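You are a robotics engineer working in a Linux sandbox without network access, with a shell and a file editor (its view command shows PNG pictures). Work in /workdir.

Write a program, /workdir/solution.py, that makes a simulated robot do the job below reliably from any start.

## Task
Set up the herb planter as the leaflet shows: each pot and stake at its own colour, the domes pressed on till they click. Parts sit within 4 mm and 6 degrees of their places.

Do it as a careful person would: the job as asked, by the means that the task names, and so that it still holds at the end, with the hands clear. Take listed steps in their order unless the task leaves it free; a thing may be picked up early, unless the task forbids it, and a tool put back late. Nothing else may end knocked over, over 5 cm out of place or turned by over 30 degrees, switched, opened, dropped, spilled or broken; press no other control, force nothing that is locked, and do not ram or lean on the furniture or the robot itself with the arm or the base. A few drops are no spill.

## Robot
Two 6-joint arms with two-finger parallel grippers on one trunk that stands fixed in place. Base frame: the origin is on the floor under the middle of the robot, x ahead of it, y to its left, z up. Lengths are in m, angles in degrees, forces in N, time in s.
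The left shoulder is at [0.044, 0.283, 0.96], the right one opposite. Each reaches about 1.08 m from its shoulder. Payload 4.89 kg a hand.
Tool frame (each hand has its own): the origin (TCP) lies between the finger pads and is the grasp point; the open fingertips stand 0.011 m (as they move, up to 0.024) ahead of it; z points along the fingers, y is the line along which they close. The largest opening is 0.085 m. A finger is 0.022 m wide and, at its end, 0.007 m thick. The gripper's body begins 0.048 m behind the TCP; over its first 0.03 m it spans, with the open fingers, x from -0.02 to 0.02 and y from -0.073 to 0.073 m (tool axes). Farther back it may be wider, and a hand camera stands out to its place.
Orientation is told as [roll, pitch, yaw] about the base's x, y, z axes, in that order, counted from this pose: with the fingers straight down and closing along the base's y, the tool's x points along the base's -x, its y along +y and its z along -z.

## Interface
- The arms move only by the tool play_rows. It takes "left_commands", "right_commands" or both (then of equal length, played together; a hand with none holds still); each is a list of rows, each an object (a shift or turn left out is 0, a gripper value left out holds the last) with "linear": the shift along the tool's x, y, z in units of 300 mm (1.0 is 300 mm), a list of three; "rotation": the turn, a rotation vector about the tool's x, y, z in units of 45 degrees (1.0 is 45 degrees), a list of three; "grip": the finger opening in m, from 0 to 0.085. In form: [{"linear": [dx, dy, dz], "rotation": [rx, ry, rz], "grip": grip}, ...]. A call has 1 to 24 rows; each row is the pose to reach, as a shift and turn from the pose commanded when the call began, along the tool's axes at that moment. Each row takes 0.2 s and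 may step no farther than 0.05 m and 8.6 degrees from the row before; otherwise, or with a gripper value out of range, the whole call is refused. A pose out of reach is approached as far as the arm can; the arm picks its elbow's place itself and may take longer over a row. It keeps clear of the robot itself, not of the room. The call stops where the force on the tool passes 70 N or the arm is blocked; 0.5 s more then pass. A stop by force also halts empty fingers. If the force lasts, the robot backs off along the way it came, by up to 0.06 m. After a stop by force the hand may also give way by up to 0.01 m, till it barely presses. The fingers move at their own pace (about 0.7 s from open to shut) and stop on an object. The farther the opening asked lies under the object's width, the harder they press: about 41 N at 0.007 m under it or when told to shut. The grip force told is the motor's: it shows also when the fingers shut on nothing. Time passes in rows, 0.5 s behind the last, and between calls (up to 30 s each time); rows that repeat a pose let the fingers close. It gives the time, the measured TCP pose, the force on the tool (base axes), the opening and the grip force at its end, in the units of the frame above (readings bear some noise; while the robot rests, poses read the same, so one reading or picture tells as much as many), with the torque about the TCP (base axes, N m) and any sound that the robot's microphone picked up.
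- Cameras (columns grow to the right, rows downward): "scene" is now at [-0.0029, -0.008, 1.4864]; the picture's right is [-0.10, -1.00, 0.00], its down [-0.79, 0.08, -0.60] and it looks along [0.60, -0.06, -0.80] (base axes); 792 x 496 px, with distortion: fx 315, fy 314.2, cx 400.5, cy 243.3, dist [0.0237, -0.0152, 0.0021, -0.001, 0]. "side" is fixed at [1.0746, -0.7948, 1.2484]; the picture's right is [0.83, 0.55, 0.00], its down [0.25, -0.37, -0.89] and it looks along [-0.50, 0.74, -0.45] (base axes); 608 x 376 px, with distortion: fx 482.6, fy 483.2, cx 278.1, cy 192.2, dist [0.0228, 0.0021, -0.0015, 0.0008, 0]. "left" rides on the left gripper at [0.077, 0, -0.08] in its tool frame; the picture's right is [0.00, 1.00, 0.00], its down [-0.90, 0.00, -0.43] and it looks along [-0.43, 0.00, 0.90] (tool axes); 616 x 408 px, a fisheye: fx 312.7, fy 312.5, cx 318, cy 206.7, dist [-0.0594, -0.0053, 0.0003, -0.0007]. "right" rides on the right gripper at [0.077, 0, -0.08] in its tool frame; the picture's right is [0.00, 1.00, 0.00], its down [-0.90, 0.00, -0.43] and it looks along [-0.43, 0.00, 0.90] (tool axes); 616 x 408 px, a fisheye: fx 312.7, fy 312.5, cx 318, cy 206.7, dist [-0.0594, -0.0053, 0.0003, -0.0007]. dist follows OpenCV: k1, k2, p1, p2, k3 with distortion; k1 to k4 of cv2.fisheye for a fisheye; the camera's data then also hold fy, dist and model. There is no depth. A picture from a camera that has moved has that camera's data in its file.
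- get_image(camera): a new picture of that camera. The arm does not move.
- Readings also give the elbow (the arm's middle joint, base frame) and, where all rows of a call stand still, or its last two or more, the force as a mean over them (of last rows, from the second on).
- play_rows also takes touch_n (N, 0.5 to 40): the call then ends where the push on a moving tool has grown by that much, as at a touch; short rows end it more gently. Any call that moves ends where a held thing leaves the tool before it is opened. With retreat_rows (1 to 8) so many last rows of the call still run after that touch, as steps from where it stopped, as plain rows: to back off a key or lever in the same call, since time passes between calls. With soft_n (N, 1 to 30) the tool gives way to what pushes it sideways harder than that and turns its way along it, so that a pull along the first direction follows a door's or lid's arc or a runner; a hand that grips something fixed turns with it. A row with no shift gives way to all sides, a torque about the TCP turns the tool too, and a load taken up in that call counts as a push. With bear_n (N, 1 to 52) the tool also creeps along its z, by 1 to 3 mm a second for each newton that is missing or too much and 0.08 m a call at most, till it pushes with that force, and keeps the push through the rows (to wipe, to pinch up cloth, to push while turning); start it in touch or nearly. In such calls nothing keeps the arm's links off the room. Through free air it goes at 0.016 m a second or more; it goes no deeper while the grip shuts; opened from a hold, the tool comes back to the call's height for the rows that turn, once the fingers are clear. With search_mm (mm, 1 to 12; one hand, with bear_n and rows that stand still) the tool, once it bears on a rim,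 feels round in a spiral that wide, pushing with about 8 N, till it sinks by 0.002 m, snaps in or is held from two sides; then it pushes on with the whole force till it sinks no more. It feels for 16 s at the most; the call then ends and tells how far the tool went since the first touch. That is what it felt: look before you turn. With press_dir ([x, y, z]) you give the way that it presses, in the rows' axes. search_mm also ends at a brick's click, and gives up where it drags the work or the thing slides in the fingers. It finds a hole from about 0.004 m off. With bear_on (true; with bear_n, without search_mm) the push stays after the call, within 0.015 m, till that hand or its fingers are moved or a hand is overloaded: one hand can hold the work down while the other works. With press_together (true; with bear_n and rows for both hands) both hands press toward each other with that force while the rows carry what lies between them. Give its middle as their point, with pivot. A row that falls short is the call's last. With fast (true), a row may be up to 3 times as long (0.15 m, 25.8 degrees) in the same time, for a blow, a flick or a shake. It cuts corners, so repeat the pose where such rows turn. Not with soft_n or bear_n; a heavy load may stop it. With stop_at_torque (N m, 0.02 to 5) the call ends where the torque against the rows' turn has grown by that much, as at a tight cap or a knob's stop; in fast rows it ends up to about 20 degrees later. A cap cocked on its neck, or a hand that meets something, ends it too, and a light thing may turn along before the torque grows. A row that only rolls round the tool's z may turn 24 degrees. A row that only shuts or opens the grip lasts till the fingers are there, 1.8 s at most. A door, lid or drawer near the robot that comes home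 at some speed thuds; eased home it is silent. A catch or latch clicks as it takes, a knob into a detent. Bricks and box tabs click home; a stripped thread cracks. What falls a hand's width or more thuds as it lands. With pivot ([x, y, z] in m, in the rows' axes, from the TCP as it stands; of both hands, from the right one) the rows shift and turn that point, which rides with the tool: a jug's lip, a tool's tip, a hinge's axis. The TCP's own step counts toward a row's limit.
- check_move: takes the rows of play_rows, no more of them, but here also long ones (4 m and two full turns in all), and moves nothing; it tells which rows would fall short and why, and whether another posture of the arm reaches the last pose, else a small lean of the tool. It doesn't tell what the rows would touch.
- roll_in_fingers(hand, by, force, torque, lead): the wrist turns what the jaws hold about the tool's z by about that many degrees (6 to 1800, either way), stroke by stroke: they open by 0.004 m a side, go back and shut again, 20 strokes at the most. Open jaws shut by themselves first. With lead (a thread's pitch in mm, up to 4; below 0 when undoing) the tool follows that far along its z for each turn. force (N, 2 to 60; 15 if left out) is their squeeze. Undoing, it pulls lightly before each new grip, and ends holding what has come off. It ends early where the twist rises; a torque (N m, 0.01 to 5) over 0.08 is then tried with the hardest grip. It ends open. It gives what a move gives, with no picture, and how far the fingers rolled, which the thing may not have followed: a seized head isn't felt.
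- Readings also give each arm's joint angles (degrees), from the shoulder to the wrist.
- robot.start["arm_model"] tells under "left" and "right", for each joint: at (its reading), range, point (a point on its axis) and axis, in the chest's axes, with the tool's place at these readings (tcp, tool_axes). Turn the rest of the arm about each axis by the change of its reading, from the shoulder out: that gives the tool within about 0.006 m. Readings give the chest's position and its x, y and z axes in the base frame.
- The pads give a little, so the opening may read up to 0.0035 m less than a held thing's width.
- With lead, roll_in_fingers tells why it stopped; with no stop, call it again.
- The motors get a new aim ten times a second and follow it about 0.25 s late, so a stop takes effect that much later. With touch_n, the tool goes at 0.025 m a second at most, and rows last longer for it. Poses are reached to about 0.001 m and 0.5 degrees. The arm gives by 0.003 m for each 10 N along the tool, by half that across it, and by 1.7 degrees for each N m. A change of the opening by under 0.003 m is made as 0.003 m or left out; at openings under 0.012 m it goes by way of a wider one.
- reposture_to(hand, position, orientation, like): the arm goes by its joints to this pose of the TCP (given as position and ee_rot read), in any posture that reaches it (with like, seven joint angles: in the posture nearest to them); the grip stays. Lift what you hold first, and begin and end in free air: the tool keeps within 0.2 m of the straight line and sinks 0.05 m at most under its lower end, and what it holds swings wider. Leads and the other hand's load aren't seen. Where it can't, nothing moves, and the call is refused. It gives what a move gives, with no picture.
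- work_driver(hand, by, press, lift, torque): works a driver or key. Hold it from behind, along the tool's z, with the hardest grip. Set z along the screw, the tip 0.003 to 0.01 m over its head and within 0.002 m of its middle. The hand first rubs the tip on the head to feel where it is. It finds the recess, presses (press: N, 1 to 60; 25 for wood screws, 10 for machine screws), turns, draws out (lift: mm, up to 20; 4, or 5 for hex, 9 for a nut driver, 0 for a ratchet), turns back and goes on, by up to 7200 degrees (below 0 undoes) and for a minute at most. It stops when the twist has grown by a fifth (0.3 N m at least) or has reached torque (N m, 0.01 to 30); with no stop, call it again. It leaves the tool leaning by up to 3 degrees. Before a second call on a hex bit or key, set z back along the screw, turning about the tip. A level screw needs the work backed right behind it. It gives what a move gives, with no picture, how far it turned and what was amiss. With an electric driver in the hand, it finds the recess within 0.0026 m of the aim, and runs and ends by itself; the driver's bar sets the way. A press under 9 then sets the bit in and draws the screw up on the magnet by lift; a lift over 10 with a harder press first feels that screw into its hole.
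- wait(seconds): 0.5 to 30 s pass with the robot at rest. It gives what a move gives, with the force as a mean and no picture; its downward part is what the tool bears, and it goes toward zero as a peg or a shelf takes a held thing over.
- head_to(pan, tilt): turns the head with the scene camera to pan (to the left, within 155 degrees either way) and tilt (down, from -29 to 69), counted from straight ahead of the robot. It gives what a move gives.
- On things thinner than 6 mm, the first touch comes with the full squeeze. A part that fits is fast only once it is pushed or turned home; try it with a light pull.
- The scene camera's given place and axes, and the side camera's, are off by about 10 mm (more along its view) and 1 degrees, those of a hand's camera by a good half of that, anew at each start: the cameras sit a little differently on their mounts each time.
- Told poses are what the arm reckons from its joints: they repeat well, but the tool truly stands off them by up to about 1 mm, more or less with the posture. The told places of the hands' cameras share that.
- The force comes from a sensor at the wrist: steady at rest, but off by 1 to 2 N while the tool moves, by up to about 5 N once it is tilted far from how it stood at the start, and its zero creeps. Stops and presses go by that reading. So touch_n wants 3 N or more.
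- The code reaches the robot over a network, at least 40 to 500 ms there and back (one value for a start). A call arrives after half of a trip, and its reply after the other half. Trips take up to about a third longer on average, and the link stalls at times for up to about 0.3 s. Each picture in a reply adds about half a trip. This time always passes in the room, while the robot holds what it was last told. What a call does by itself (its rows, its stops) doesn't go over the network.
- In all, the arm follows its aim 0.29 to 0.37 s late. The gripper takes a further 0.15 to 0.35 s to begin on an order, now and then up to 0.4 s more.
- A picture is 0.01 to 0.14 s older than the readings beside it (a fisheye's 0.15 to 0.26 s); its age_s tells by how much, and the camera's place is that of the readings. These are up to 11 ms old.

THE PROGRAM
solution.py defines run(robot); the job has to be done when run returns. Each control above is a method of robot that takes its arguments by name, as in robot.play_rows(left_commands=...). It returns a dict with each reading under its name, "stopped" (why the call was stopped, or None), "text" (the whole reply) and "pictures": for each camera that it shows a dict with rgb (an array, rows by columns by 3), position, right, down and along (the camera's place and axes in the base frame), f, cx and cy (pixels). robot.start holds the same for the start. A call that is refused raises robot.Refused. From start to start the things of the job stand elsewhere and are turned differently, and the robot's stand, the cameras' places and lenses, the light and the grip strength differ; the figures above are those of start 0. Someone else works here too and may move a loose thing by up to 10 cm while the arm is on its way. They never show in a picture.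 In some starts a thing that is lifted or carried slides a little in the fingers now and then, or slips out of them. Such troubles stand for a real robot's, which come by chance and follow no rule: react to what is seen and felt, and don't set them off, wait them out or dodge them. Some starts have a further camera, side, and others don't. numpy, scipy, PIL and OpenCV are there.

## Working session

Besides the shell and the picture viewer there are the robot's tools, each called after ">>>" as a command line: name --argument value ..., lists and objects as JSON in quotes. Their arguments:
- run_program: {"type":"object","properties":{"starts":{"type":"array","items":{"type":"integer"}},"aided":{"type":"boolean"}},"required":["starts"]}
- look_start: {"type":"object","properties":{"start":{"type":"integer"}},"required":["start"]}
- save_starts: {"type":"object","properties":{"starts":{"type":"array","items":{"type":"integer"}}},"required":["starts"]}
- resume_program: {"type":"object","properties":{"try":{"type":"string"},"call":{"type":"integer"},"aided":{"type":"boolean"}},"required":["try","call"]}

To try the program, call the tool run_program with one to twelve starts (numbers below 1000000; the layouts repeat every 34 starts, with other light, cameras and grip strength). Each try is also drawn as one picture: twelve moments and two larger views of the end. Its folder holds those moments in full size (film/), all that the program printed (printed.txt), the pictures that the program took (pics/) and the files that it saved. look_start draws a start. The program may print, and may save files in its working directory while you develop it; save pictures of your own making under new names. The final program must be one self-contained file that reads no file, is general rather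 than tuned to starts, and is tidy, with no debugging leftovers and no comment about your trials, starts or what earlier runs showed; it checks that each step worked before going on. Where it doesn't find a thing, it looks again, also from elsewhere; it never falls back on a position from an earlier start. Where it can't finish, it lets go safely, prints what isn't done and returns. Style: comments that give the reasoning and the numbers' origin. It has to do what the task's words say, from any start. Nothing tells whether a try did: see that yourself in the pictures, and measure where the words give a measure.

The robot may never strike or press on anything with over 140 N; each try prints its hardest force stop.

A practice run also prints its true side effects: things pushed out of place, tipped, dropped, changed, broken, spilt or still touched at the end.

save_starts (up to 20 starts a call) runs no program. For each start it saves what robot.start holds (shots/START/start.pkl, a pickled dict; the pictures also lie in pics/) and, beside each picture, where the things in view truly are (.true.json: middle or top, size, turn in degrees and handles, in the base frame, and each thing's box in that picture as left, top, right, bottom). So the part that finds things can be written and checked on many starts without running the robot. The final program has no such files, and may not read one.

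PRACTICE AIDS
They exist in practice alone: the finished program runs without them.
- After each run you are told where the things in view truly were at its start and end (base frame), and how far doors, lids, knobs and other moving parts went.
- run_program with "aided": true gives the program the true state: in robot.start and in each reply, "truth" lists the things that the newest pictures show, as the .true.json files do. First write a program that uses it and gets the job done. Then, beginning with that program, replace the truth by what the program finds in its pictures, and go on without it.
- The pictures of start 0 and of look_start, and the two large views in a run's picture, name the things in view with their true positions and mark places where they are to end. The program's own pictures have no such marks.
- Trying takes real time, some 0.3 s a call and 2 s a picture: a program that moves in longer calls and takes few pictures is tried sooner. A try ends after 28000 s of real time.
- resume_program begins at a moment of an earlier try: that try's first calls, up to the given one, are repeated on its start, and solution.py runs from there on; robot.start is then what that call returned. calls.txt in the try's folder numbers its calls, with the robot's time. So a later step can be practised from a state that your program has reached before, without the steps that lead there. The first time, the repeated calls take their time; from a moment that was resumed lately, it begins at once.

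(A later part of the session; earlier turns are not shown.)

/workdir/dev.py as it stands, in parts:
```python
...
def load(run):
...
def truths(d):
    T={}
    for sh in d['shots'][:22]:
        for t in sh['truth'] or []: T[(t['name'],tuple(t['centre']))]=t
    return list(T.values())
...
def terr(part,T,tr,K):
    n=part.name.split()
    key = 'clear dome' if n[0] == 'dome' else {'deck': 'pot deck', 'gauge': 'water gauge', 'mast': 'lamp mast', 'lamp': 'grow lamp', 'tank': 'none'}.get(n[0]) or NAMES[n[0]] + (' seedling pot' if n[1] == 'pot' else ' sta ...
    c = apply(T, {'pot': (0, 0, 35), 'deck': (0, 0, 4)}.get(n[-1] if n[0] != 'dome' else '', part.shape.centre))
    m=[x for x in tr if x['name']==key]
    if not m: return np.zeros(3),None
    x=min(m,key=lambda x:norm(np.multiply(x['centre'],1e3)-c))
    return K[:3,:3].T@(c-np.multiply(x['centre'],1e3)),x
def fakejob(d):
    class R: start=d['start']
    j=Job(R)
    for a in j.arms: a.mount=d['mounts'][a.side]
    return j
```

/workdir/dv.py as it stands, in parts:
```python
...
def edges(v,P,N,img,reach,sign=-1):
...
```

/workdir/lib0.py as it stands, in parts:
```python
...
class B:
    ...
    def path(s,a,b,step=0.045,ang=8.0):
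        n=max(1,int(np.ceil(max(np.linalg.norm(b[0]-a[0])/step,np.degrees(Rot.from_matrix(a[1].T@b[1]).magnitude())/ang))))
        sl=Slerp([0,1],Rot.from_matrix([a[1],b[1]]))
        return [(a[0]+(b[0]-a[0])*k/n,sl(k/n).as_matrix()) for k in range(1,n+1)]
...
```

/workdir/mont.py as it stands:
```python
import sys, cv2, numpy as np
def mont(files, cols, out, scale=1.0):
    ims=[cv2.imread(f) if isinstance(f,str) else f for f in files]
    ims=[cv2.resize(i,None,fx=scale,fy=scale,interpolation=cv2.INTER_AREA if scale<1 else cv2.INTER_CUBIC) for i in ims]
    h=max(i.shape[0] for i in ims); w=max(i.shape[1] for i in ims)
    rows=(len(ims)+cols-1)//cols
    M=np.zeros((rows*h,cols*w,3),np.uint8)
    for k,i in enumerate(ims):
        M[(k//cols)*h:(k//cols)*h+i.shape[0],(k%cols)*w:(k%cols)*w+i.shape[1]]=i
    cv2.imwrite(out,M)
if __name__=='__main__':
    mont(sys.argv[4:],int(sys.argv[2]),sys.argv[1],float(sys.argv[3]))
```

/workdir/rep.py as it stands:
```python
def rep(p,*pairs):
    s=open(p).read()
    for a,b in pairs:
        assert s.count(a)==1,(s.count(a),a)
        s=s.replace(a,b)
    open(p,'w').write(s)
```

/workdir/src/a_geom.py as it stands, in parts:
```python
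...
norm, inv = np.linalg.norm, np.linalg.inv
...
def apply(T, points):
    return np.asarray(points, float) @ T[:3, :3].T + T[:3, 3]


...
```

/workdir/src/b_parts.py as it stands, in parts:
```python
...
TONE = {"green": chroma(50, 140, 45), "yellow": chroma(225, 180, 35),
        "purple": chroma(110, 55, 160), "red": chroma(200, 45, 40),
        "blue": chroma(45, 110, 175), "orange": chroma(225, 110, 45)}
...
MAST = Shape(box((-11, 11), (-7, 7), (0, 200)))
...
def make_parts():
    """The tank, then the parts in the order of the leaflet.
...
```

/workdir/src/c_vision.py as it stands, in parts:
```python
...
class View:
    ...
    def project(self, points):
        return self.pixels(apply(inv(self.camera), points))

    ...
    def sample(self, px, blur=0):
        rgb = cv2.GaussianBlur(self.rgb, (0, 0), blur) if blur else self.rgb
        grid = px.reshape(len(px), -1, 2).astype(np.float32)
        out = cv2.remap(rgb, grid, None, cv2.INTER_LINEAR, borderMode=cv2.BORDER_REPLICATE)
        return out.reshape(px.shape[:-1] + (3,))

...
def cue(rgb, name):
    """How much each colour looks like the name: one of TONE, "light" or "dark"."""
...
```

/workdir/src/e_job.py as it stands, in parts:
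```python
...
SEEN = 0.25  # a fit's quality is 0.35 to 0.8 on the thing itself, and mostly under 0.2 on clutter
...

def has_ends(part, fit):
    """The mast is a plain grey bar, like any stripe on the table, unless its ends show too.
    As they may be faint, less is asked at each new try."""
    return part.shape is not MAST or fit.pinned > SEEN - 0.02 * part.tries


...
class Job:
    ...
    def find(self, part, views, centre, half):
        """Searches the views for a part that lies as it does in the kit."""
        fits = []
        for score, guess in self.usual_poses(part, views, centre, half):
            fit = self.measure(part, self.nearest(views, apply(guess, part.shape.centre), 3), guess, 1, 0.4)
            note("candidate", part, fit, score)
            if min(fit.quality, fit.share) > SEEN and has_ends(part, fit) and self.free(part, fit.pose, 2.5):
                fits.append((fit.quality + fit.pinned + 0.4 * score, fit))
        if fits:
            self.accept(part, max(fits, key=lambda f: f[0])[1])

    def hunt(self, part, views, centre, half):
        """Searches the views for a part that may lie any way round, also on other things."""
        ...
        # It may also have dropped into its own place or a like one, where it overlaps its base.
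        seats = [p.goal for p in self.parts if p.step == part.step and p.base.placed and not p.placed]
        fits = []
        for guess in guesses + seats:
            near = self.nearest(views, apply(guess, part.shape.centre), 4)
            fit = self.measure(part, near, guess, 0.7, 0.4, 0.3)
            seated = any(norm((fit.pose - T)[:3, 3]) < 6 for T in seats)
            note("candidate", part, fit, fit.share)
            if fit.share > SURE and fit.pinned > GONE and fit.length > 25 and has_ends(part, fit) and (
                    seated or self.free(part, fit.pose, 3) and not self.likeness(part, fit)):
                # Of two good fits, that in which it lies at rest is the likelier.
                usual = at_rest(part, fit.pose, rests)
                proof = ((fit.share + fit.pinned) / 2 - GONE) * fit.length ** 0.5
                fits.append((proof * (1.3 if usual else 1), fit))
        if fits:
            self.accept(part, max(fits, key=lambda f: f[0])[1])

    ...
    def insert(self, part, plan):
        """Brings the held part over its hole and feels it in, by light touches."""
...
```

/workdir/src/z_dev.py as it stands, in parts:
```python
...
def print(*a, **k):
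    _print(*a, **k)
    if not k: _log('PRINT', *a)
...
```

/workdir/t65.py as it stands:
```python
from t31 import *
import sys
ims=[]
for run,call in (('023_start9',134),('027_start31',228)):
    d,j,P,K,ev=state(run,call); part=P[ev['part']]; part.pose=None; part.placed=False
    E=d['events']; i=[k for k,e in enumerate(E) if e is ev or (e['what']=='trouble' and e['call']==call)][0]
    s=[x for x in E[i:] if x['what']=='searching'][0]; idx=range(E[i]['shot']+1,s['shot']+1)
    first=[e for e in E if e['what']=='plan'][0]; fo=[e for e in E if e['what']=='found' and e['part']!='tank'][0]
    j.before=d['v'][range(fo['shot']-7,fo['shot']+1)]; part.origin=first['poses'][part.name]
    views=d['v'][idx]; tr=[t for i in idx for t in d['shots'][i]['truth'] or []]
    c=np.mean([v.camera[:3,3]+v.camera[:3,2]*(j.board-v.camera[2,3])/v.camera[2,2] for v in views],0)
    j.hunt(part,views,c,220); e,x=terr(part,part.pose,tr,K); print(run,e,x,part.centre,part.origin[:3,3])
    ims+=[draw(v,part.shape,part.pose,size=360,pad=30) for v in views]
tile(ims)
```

View /workdir/v/a.png

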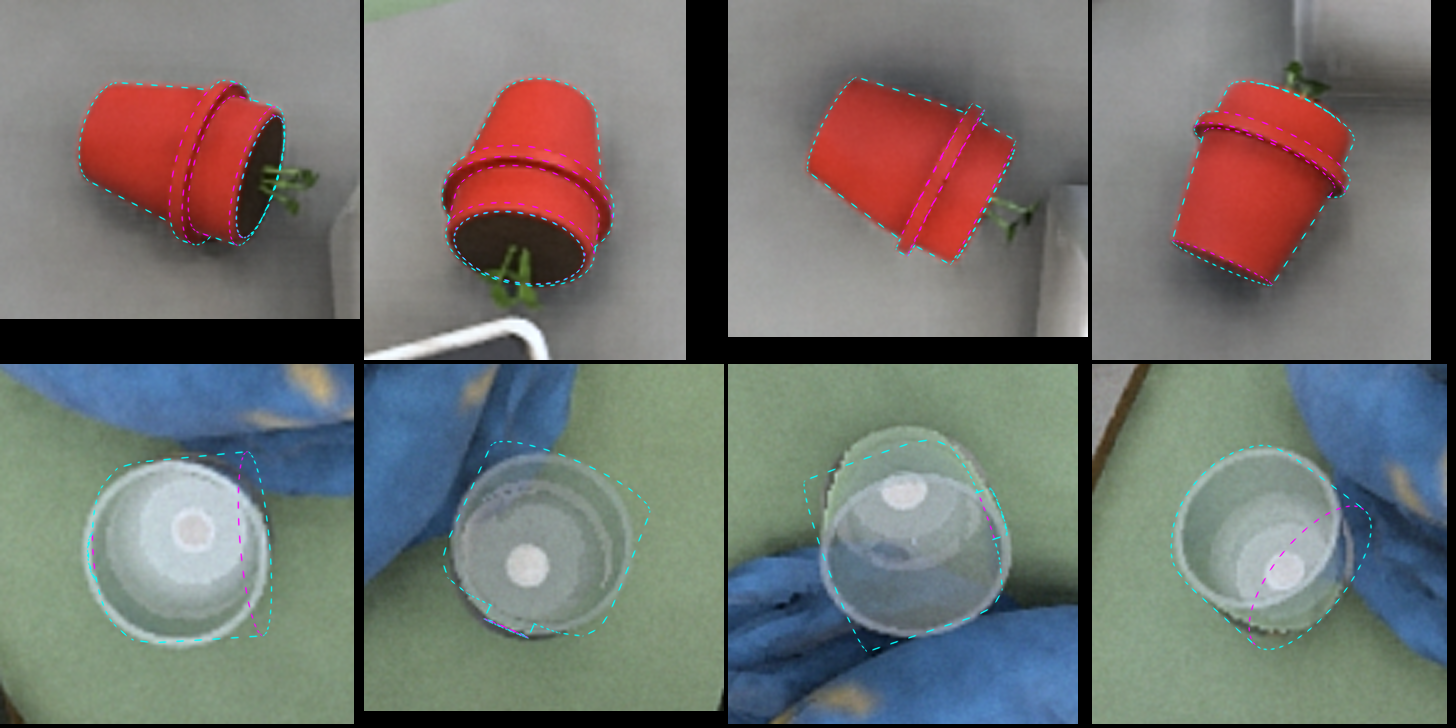

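```bash
cd /workdir; python - <<'EOF'
import pickle,numpy as np
o=pickle.load(open('/tmp/h0.pkl','rb'))+pickle.load(open('/tmp/h1.pkl','rb'))
for run in ('027_start31','030_start115'):
    for x in o:
        if x['run']==run and x['sh']>.33: print({k:(round(float(v),2) if isinstance(v,(float,np.floating)) else v) for k,v in x.items()})
EOF
grep -n "trouble\|found\|plan\|isn't\|doesn't" runs/027_start31/log.txt | sed -n 20,60p | cut -c1-200; cat runs/027_start31/printed.txt | tail -8; sed -n 1,155p src/a_geom.py
```

```text
{'run': '027_start31', 'call': 228, 'part': 'dome for the red pot', 'sh': 0.48, 'p': 0.42, 'q': 0.24, 'L': 194.85, 'free': True, 'like': np.True_, 'usual': True, 'err': 12.28, 'tilt': (np.float64(0.11080570766644593), 180)}
{'run': '027_start31', 'call': 228, 'part': 'dome for the red pot', 'sh': 0.67, 'p': 0.64, 'q': 0.68, 'L': 153.23, 'free': True, 'like': np.True_, 'usual': False, 'err': 1.48, 'tilt': (np.float64(179.74085490048282), 180)}
{'run': '027_start31', 'call': 228, 'part': 'dome for the red pot', 'sh': 0.48, 'p': 0.42, 'q': 0.25, 'L': 194.8, 'free': True, 'like': np.True_, 'usual': True, 'err': 12.28, 'tilt': (np.float64(0.252022650386624), 180)}
{'run': '027_start31', 'call': 228, 'part': 'dome for the red pot', 'sh': 0.48, 'p': 0.42, 'q': 0.49, 'L': 156.87, 'free': True, 'like': np.True_, 'usual': False, 'err': 5.44, 'tilt': (np.float64(166.32452507627428), 180)}
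{'run': '027_start31', 'call': 228, 'part': 'dome for the red pot', 'sh': 0.36, 'p': 0.3, 'q': 0.36, 'L': 168.14, 'free': True, 'like': False, 'usual': True, 'err': 12.04, 'tilt': (np.float64(95.08520994630791), 180)}
{'run': '027_start31', 'call': 228, 'part': 'dome for the red pot', 'sh': 0.48, 'p': 0.42, 'q': 0.24, 'L': 194.86, 'free': True, 'like': np.True_, 'usual': True, 'err': 12.3, 'tilt': (np.float64(0.1873124809677793), 180)}
{'run': '027_start31', 'call': 228, 'part': 'dome for the red pot', 'sh': 0.34, 'p': 0.31, 'q': 0.37, 'L': 174.22, 'free': True, 'like': np.True_, 'usual': True, 'err': 12.17, 'tilt': (np.float64(91.26819332826219), 180)}
{'run': '027_start31', 'call': 228, 'part': 'dome for the red pot', 'sh': 0.36, 'p': 0.33, 'q': 0.4, 'L': 170.31, 'free': True, 'like': np.True_, 'usual': True, 'err': 10.04, 'tilt': (np.float64(88.03110920297125), 180)}
{'run': '027_start31', 'call': 228, 'part': 'dome for the red pot', 'sh': 0.39, 'p': 0.37, 'q': 0.41, 'L': 166.42, 'free': True, 'like': np.True_, 'usual': True, 'err': 10.6, 'tilt': (np.float64(93.86308656178292), 180)}
{'run': '030_start115', 'call': 201, 'part': 'dome for the green pot', 'sh': 0.41, 'p': 0.35, 'q': 0.27, 'L': 161.02, 'free': True, 'like': np.False_, 'usual': True, 'err': 13.27, 'tilt': (np.float64(6.6778895220828165), 180)}
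{'run': '030_start115', 'call': 201, 'part': 'dome for the green pot', 'sh': 0.66, 'p': 0.55, 'q': 0.67, 'L': 130.54, 'free': True, 'like': np.False_, 'usual': False, 'err': 1.66, 'tilt': (np.float64(179.22786642387732), 180)}
{'run': '030_start115', 'call': 201, 'part': 'dome for the green pot', 'sh': 0.46, 'p': 0.36, 'q': 0.27, 'L': 160.92, 'free': True, 'like': np.False_, 'usual': True, 'err': 12.02, 'tilt': (np.float64(1.9431991305534653), 180)}
{'run': '030_start115', 'call': 201, 'part': 'dome for the green pot', 'sh': 0.37, 'p': 0.31, 'q': 0.38, 'L': 134.87, 'free': True, 'like': np.False_, 'usual': False, 'err': 8.91, 'tilt': (np.float64(103.7789908817429), 180)}
{'run': '030_start115', 'call': 201, 'part': 'dome for the green pot', 'sh': 0.46, 'p': 0.37, 'q': 0.27, 'L': 160.49, 'free': True, 'like': np.False_, 'usual': True, 'err': 11.49, 'tilt': (np.float64(4.25246339057948), 180)}
{'run': '030_start115', 'call': 201, 'part': 'dome for the green pot', 'sh': 0.4, 'p': 0.29, 'q': 0.41, 'L': 135.05, 'free': True, 'like': np.False_, 'usual': False, 'err': 7.36, 'tilt': (np.float64(97.57713265591882), 180)}
{'run': '030_start115', 'call': 201, 'part': 'dome for the green pot', 'sh': 0.44, 'p': 0.36, 'q': 0.17, 'L': 159.1, 'free': True, 'like': np.False_, 'usual': True, 'err': 9.44, 'tilt': (np.float64(4.257780376554626), 180)}
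{'run': '030_start115', 'call': 201, 'part': 'dome for the green pot', 'sh': 0.46, 'p': 0.36, 'q': 0.28, 'L': 160.97, 'free': True, 'like': np.False_, 'usual': True, 'err': 12.12, 'tilt': (np.float64(1.8499395622562378), 180)}
{'run': '030_start115', 'call': 201, 'part': 'dome for the green pot', 'sh': 0.46, 'p': 0.38, 'q': 0.26, 'L': 160.32, 'free': True, 'like': np.False_, 'usual': True, 'err': 11.31, 'tilt': (np.float64(4.945543404193819), 180)}
{'run': '030_start115', 'call': 201, 'part': 'dome for the green pot', 'sh': 0.37, 'p': 0.29, 'q': 0.31, 'L': 138.9, 'free': True, 'like': np.False_, 'usual': True, 'err': 9.27, 'tilt': (np.float64(87.9213123459474), 180)}
{'run': '030_start115', 'call': 201, 'part': 'dome for the green pot', 'sh': 0.34, 'p': 0.3, 'q': 0.43, 'L': 137.66, 'free': True, 'like': np.False_, 'usual': True, 'err': 10.71, 'tilt': (np.float64(85.72348664699967), 180)}
{'run': '030_start115', 'call': 201, 'part': 'dome for the green pot', 'sh': 0.34, 'p': 0.24, 'q': 0.17, 'L': 158.18, 'free': True, 'like': np.False_, 'usual': False, 'err': 6.25, 'tilt': (np.float64(78.3481587817416), 180)}
223:[133 262s p33] plan purple pot cost 0.9 right [-305.6   82.0  814.2] r[-2.0 -0.0 94.0] -> [ 44.2 140.6 843.9] r[-0.0  0.0 30.0] 
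234:[149 291s p36] plan red pot cost 0.5 right [-214.5    0.6  815.1] r[-0.0  0.0 84.0] -> [107.1 140.5 843.8] r[ 0.0  0.0 50.0] 
245:[164 319s p39] plan dome for the green pot cost 0.7 right [266.9 -51.3 785.9] r[ 1.0  1.0 44.0] -> [-108.8  139.2  856.9] r[ 0.0  0.0 90.0] 
259:[184 354s p42] plan dome for the yellow pot cost 1.1 right [378.9 -68.0 775.8] r[ 0.0  0.0 36.0] -> [-45.9 140.4 856.9] r[-0.0  0.0 30.0] 
274:[205 393s p45] plan dome for the purple pot cost 0.9 right [233.2  83.0 786.8] r[-1.0 -4.0 52.0] -> [ 44.1 140.6 856.9] r[ 0.0  0.0 40.0] 
290:[225 428s p48] plan dome for the red pot cost 12.0 right [482.7  95.7 794.5] r[ 19.0 -27.0  44.0] -> [100.0 139.2 859.6] r[  3.0 -30.0  10.0] 
292:[228 434s p49] PRINT the dome for the red pot isn't where it was seen
293:[228 434s p49] trouble dome for the red pot
317:[246 480s p53] found dome for the red pot [430.3  75.1 789.5] t170.0 y157.5 q0.52 sh0.51 L156 [48 48 34 77]  ERR[-1.8 -1.8  3.4] t180 y143
318:[246 480s p53] plan dome for the red pot cost 31.3 right [423.1  68.2 781.5] r[ 19.0 -32.0  44.0] -> [-299.9    4.3  784.0] r[-21.0  45.0  75.0] STOPOVER
321:[250 514s p54] plan dome for the red pot cost 31.8 right [423.1  68.6 776.5] r[ 18.0 -43.0  43.0] -> [-299.9    4.3  784.0] r[-21.0  45.0  75.0] STOPOVER
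330:[275 574s p59] found dome for the red pot [-291.2   12.8  775.0] t89.7 y-13.3 q0.43 sh0.48 L170 [38 22 62 51]  ERR[ 0.8 -0.8 -1.8] t90 y166
333:[275 574s p59] plan dome for the red pot cost 15.0 right [-300.5  -24.8  782.6] r[ 52.0  45.0 -95.0] -> [100.0 139.2 859.6] r[  3.0 -30.0  10.0] 
336:[277 574s p59] plan dome for the red pot cost 15.7 right [-300.0  -23.8  786.9] r[ 32.0 -36.0  70.0] -> [117.4 134.7 858.5] r[ 12.0  44.0 -28.0] 
350:[299 627s p62] plan green stake cost 8.8 left [-260.8  262.6  813.0] r[ 0.0 -0.0 91.0] -> [-108.6   98.6  849.4] r[ 0.0  0.0 90.0] 
371:[330 672s p67] plan yellow stake cost 7.9 left [-260.5  166.4  813.4] r[-0.0  0.0 90.0] -> [-46.0  99.3 848.9] r[ 0.0  0.0 90.0] 
382:[345 698s p70] plan purple stake cost 5.2 left [-261.2  310.7  813.4] r[-0.0  0.0 91.0] -> [ 44.5  99.2 848.4] r[ 0.0  0.0 90.0] 
393:[362 727s p73] plan red stake cost 8.2 left [-260.6  214.6  813.1] r[ 0.0 -0.0 90.0] -> [107.3  99.5 848.2] r[ 0.0  0.0 90.0] 
404:[378 762s p76] plan gauge cost 15.8 right [219.2 176.9 849.8] r[  8.0 -13.0  63.0] -> [145.1 103.4 860.9] r[ 22.0  -2.0 169.0] 
418:[401 802s p80] plan mast cost 16.8 right [294.7 183.3 778.6] r[ 35.0  35.0 -85.0] -> [ -0.7 183.2 928.3] r[ 35.0 -35.0  85.0] 
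429:[422 853s p83] plan lamp cost 8.9 left [ -4.8 319.4 790.1] r[  1.0 -15.0   0.0] -> [ -4.9 196.3 989.0] r[  0.0 -15.0   0.0] 
431:[430 866s p85] plan lamp cost 5.9 left [ -4.8 319.4 790.1] r[  1.0 -15.0   0.0] -> [ -4.4 196.4 989.0] r[  0.0 -15.0   0.0] 
456:[461 928s p92] PRINT The planter is set up.
the dome for the red pot isn't where it was seen
The planter is set up.
real 2208s cpu 134s shots 93
"""Sets up the herb planter in the leaflet's order: deck, pots, domes, stakes, gauge, mast, lamp.

Lengths are in mm and angles in degrees; poses are 4x4 matrices. Only the Arm class talks to
the robot in its own units. The sizes of the parts were measured on the kit; where they lie is
found in the pictures each time.
"""
import collections
import contextlib
import dataclasses
import functools
import itertools

import cv2
import numpy as np
from scipy import linalg, ndimage
from scipy.spatial import ConvexHull, KDTree
from scipy.spatial.transform import Rotation

# ---------------------------------------------------------------------------------- geometry

X, Y, Z = np.eye(3)
norm, inv = np.linalg.norm, np.linalg.inv


def pose(position=(0, 0, 0), axes=np.eye(3)):
    T = np.eye(4)
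    T[:3, :3], T[:3, 3] = axes, position
    return T


def shift(x=0, y=0, z=0):
    return pose((x, y, z))


def turn(axis, degrees=1.0):
    return pose(axes=Rotation.from_rotvec(np.multiply(axis, degrees), degrees=True).as_matrix())


def step(six):
    """A small move, given as a shift and a rotation vector."""
    return pose(six[:3]) @ turn(six[3:])


def rotvec(T):
    return Rotation.from_matrix(T[:3, :3]).as_rotvec(degrees=True)


def apply(T, points):
    return np.asarray(points, float) @ T[:3, :3].T + T[:3, 3]


def unit(v):
    return v / (norm(v, axis=-1, keepdims=True) + 1e-12)


def angle(a, b):
    return np.degrees(np.arccos(np.clip(unit(a) @ unit(b), -1, 1)))


# The tool with its fingers straight down, closing along y; its camera is then on the -x side.
DOWN = turn(Y, 180)


class Solid:
    """A convex piece of a thing: its bounding planes, and its edges cut into short bits.

    tone is the direction in RGB in which the piece differs from what lies round it, if known.
    """

    def __init__(self, corners, tone=(0, 0, 0), flat=False):
        corners = np.array(corners, float)
        hull = ConvexHull(corners)
        normals = hull.equations[:, :3]
        self.planes, self.flat = np.unique(hull.equations.round(5), axis=0), flat
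        bits = []
        for face, neighbours in enumerate(hull.neighbors):
            for k, other in enumerate(neighbours):
                if other > face and normals[face] @ normals[other] < 0.9999:
                    a, b = corners[np.delete(hull.simplices[face], k)]
                    n = int(np.ceil(norm(b - a) / 6))
                    bits += [(a + (b - a) * (i + 0.5) / n, (b - a) / n, normals[face],
                              normals[other], tone) for i in range(n)]
        self.bits = np.array(bits, float)

    def distance(self, points):
        """Never more than the true distance of each point; below zero inside."""
        return (points @ self.planes[:, :3].T + self.planes[:, 3]).max(1)

    def hides(self, points, eye, grow):
        """Whether the solid, grown by so much, lies between each point and the eye."""
        outside = points @ self.planes[:, :3].T + self.planes[:, 3] - grow
        rate = (eye - points) @ self.planes[:, :3].T + 1e-9
        cross = -outside / rate
        enter = np.where(rate < 0, cross, 0).max(1).clip(0)
        return enter < np.where(rate > 0, cross, 1).min(1).clip(None, 1)


def box(xs, ys, zs, **look):
    return Solid(list(itertools.product(xs, ys, zs)), **look)


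def circle(r, x=0, y=0, z=0, sides=36):
    a = np.linspace(0, 2 * np.pi, sides, endpoint=False)
    r = r * (1 + (np.pi / sides) ** 2 / 4)  # edge middles and corners then err equally
    return np.c_[x + r * np.cos(a), y + r * np.sin(a), z + 0 * a]


def oblong(width, depth, x=0, y=0, z=0):
    return np.array([(x + i * width / 2, y + j * depth / 2, z) for i in (-1, 1) for j in (-1, 1)])


def lathe(profile, sides=36, **look):
    """A round piece from its (radius, height) pairs."""
    return Solid(np.concatenate([circle(r, z=z, sides=sides) for r, z in profile]), **look)


def mark(outline, tone):
    """A printed patch or the mouth of a hole: only its outline shows, and only from above."""
    return Solid(np.r_[outline, [outline.mean(0) - Z]], tone, flat=True)


class Shape:
    """A thing as it shows in pictures. Its bulk adds what is in the way but has no plain edges."""

    def __init__(self, *solids, more=None):
        self.bulk = Shape(*solids, more) if more else self
        self.solids = [s for s in solids if not s.flat]
        self.bits = np.concatenate([s.bits for s in solids])
        self.printed = np.concatenate([np.full(len(s.bits), s.flat) for s in solids])
        self.points = self.bits[:, 0]
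        self.cores = np.array([s.bits[:, 0].mean(0) for s in self.solids])
        self.centre = (self.points.min(0) + self.points.max(0)) / 2
        self.radius = norm(self.points - self.centre, axis=1).max()
        # How far it reaches from each of its axes, which tells how much a turn shows.
        self.spans = np.array([norm(np.cross(self.points - self.centre, a), axis=1).max() for a in (X, Y, Z)])

    def distance(self, points):
        return np.min([s.distance(points) for s in self.solids], 0)

    def hides(self, points, eye, grow):
        return np.any([s.hides(points, eye, grow) for s in self.solids], 0)

    def bottom(self, T):
        return apply(T, self.points)[:, 2].min()


def gap(a, Ta, b, Tb):
    """About how far two shapes are apart; below zero where they overlap."""
    a, b, move = a.bulk, b.bulk, inv(Tb) @ Ta
    if b.distance(apply(move, [a.centre]))[0] > a.radius + 10:
        return np.inf
    return min(b.distance(apply(move, np.r_[a.points[::2], a.cores])).min(),
               a.distance(apply(inv(move), b.points[::3])).min())
```

```bash
cd /workdir; cat > t66.py <<'EOF'
# share of a coloured part's points that show its colour, for all stored finds; and that of the other colours there
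from dev import *
import sys
out=[]
runs=sorted(f[5:-8] for f in glob.glob('runs/0[23]*/dev.pkl') if int(f[5:8])>=23)
for run in runs[int(sys.argv[1])::2]:
    d=load(run); P={p.name:p for p in make_parts()}; cache={}
    for e in d['events']:
        if e['what']=='found' and P[e['part']].cue in TONE and -1 not in e['views']:
            part=P[e['part']]; vs=[cache.get(i) or cache.setdefault(i,d['v'][i]) for i in e['views']]
            pts=apply(e['pose'],part.shape.points)
            sc={c:np.mean([cue(v.sample(v.project(pts)),c) for v in vs]) for c in TONE}
            out.append((run,e['call'],e['part'],sc.pop(part.cue),max(sc.values()),max(sc,key=sc.get)))
pickle.dump(out,open(f'/tmp/c{sys.argv[1]}.pkl','wb'))
EOF
export OMP_NUM_THREADS=1; python t66.py 0 & python t66.py 1; wait; python - <<'EOF'
import pickle,numpy as np
o=pickle.load(open('/tmp/c0.pkl','rb'))+pickle.load(open('/tmp/c1.pkl','rb'))
for n in sorted({x[2] for x in o}):
    c=sorted([x for x in o if x[2]==n],key=lambda x:x[3]); w=max(c,key=lambda x:x[4])
    print(n,len(c),'lowest',[(x[0],x[1],round(float(x[3]),2)) for x in c[:3]],'median',round(float(np.median([x[3] for x in c])),2),'other',(w[0],w[1],round(float(w[4]),2),w[5]))
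EOF
```

```text
gauge 60 lowest [('024_start22', 85, 0.47), ('027_start10', 85, 0.48), ('023_start11', 86, 0.49)] median 0.55 other ('024_start22', 85, 0.0, 'green')
green pot 62 lowest [('027_start33', 87, 0.43), ('030_start112', 85, 0.44), ('024_start22', 85, 0.44)] median 0.48 other ('030_start118', 85, 0.05, 'yellow')
green stake 60 lowest [('024_start27', 84, 0.08), ('031_start27', 85, 0.09), ('027_start10', 85, 0.09)] median 0.14 other ('031_start111', 89, 0.14, 'red')
lamp 60 lowest [('024_start22', 85, 0.53), ('027_start4', 85, 0.53), ('023_start0', 85, 0.54)] median 0.58 other ('030_start113', 86, 0.01, 'yellow')
purple pot 62 lowest [('024_start24', 85, 0.41), ('027_start31', 86, 0.41), ('030_start115', 90, 0.41)] median 0.43 other ('030_start118', 85, 0.05, 'orange')
purple stake 62 lowest [('024_start22', 85, 0.08), ('023_start9', 89, 0.1), ('030_start107', 85, 0.12)] median 0.17 other ('027_start31', 86, 0.09, 'green')
red pot 66 lowest [('024_start9', 89, 0.57), ('031_start9', 89, 0.58), ('031_start111', 89, 0.61)] median 0.69 other ('024_start24', 85, 0.11, 'orange')
red stake 60 lowest [('027_start10', 85, 0.28), ('027_start33', 87, 0.32), ('024_start27', 84, 0.32)] median 0.36 other ('023_start9', 89, 0.13, 'yellow')
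yellow pot 66 lowest [('023_start9', 89, 0.02), ('031_start9', 89, 0.69), ('030_start117', 85, 0.71)] median 0.77 other ('023_start9', 89, 0.57, 'red')
yellow stake 61 lowest [('027_start31', 86, 0.39), ('024_start22', 85, 0.4), ('023_start9', 89, 0.41)] median 0.48 other ('024_start9', 89, 0.02, 'green')
```

```bash
cd /workdir; cat > /tmp/e3.py <<'EOF'
import sys; sys.path.insert(0,'/workdir')
from rep import rep
rep('src/e_job.py',
('''def has_ends(part, fit):
    """The mast is a plain grey bar, like any stripe on the table, unless its ends show too.
    As they may be faint, less is asked at each new try."""
    return part.shape is not MAST or fit.pinned > SEEN - 0.02 * part.tries
''','''def distinct(part, fit):
    """Whether a find shows what sets the part apart from other things with like edges."""
    if part.cue in TONE:  # the background may bring in much of another colour, but not all
        points = apply(fit.pose, part.shape.points)
        rgb = np.concatenate([view.sample(view.project(points)) for view in fit.views])
        return cue(rgb, part.cue).sum() > max(cue(rgb, name).sum() for name in TONE) / 6
    # The mast differs from a grey stripe by its ends. They may be faint, so each try asks less.
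    return part.shape is not MAST or fit.pinned > SEEN - 0.02 * part.tries
'''),
('SEEN and has_ends(part, fit) and','SEEN and distinct(part, fit) and'),
('25 and has_ends(part, fit) and','25 and distinct(part, fit) and'))
EOF
python /tmp/e3.py; cat > t67.py <<'EOF'
# replays lay_out's searches on stored surveys, against the truth
from dev import *
import sys
runs=sys.argv[1:]
for run in runs:
    d=load(run); j=fakejob(d); P={p.name:p for p in j.parts}
    first=[e for e in d['events'] if e['what']=='plan'][0]
    fo=[e for e in d['events'] if e['what']=='found' and e['part']!='tank'][0]
    views=j.before=d['v'][range(fo['shot']-7,fo['shot']+1)]
    tr=truths(d)+[t for sh in d['shots'][:fo['shot']+1] for t in sh['truth'] or []]
    for n in ('tank','deck'): P[n].pose=first['poses'][n]
    j.kit=first['poses']['tank']; j.board=first['board']; s=''
    for part in j.parts[2:]:
        j.find(part,views,j.tank.centre,540)
        if part.pose is not None and part.holder: j.holders.append(part.pose)
    for part in j.parts[2:]:
        if part.pose is None: j.hunt(part,views,j.tank.centre,540); s+=f' hunted {part.name};'
    for part in j.parts[2:]:
        if part.pose is None: s+=f' MISSING {part.name};'
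        else:
            e,x=terr(part,part.pose,tr,np.eye(4))
            if norm(e)>5: s+=f' OFF {part.name} {e} tilt {x["tilt"]};'
    print(run,s,flush=True)
EOF
export OMP_NUM_THREADS=1; (python t67.py 023_start9 024_start9 031_start9 027_start31 024_start27 024_start22 031_start111 027_start10 031_start27 > /tmp/a0.txt 2>&1 &) ; python t61.py 033_start134 mast | grep "found\|true"; python t65.py; python t67.py 030_start107 030_start118 027_start33; cat /tmp/a0.txt
```

```text
found [295. 100. -51.] [-0.7  -0.71  0.  ] q0.56 p0.36 L197 [] [111, 107, 87, 90] True
true [295.96  99.13 -49.64]
023_start9 [ 1.2  -0.88 -1.52] {'name': 'dill seedling pot', 'centre': [0.279, 0.213, 0.786], 'size': [0.052, 0.052, 0.07], 'yaw': 114.0, 'tilt': 0, 'foot_top_z': [0.751, 0.821]} [280.22 212.14 776.48] [368.52 180.97 752.07]
027_start31 [-0.67 -0.71 12.  ] {'name': 'clear dome', 'centre': [1.002, -0.305, 0.763], 'size': [0.051, 0.051, 0.047], 'yaw': 98.0, 'tilt': 180, 'foot_top_z': [0.74, 0.787]} [1001.02 -305.02  775.  ] [1063.03 -324.93  756.19]
030_start107 
030_start118 
027_start33 
023_start9  OFF gauge [-2.74  1.23  4.44] tilt 0;
024_start9 
031_start9 
027_start31  OFF dome for the red pot [ 61.1  -22.94  16.08] tilt 180;
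024_start27 
024_start22 
031_start111 
```

```bash
cd /workdir; cat /tmp/a0.txt | tail -3; cat mkfinal.py; python mkfinal.py && cp solution.py old/solution_034.py && rm -rf old/src_034 && cp -r src old/src_034 && diff old/solution_033.py solution.py; wc -l solution.py
```

```text
031_start111 
027_start10 
031_start27 
import glob,re,ast
s=''.join(open(f).read() for f in sorted(glob.glob('src/[a-y]_*.py')))
s=s.replace('def note(*what):\n    pass\n\n\n','')
s=''.join(l for l in s.splitlines(True) if not re.match(r'\s*(note\(|shares = fit\.share)',l))
open('solution.py','w').write(s.rstrip()+'\n')
tree=ast.parse(s); names=[n.id for n in ast.walk(tree) if isinstance(n,ast.Name) and isinstance(n.ctx,ast.Load)]+[n.attr for n in ast.walk(tree) if isinstance(n,ast.Attribute) and isinstance(n.ctx,ast.Load)]
defs=[n.name for n in ast.walk(tree) if isinstance(n,(ast.FunctionDef,ast.ClassDef))]+[n.id for n in ast.walk(tree) if isinstance(n,ast.Name) and isinstance(n.ctx,ast.Store)]+[n.attr for n in ast.walk(tree) if isinstance(n,ast.Attribute) and isinstance(n.ctx,ast.Store)]
print('unused:',sorted({d for d in defs if d not in names}))
print('lines',s.count('\n'),'long:',[(i+1,len(l)) for i,l in enumerate(s.splitlines()) if len(l)>110])
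print('words:',re.findall(r'(?i)\b(?:note|truth|trial|debug|DEV|earlier|practice|pickle|open\()\w*',s))
unused: ['_', '__init__']
lines 1666 long: []
words: []
962a963,972
> def distinct(part, fit):
>     """Whether a find shows what sets the part apart from other things with like edges."""
>     if part.cue in TONE:  # the background may bring in much of another colour, but not all
>         points = apply(fit.pose, part.shape.points)
>         rgb = np.concatenate([view.sample(view.project(points)) for view in fit.views])
>         return cue(rgb, part.cue).sum() > max(cue(rgb, name).sum() for name in TONE) / 6
>     # The mast differs from a grey stripe by its ends. They may be faint, so each try asks less.
>     return part.shape is not MAST or fit.pinned > SEEN - 0.02 * part.tries
> 
> 
1197c1207
<             if min(fit.quality, fit.share) > SEEN and self.free(part, fit.pose, 2.5):
---
>             if min(fit.quality, fit.share) > SEEN and distinct(part, fit) and self.free(part, fit.pose, 2.5):
1208c1218,1219
<         ground, rests = self.board - BOARD, [self.resting(part, turn(X, tilt)) for tilt in part.stands]
---
>         ground, rests = self.board - BOARD, [raised(part.rest, self.board)]
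>         rests += [self.resting(part, turn(X, tilt)) for tilt in part.stands if tilt]
1224c1235
<             if fit.share > SURE and fit.pinned > GONE and fit.length > 25 and (
---
>             if fit.share > SURE and fit.pinned > GONE and fit.length > 25 and distinct(part, fit) and (
1227,1228c1238,1240
<                 usual = at_rest(part, fit.pose, (part.rest, *rests))
<                 fits.append(((fit.share - GONE) * fit.length ** 0.5 * (1.3 if usual else 1), fit))
---
>                 usual = at_rest(part, fit.pose, rests)
>                 proof = ((fit.share + fit.pinned) / 2 - GONE) * fit.length ** 0.5
>                 fits.append((proof * (1.3 if usual else 1), fit))
1635,1636c1647,1652
<                 self.look_round(part.centre if part.pose is not None else
<                                 part.last if part.last is not None else self.kit[:3, 3])
---
>                 if part.pose is not None:
>                     self.look_round(part.centre)
>                 elif part.last is not None and (part.origin is not None or part.tries < 3):
>                     self.look_round(part.last)
>                 else:  # never yet in the fingers, it may have been mistaken from the first
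>                     self.take_stock(self.survey(), self.kit[:3, 3], 540)
1666 solution.py
```

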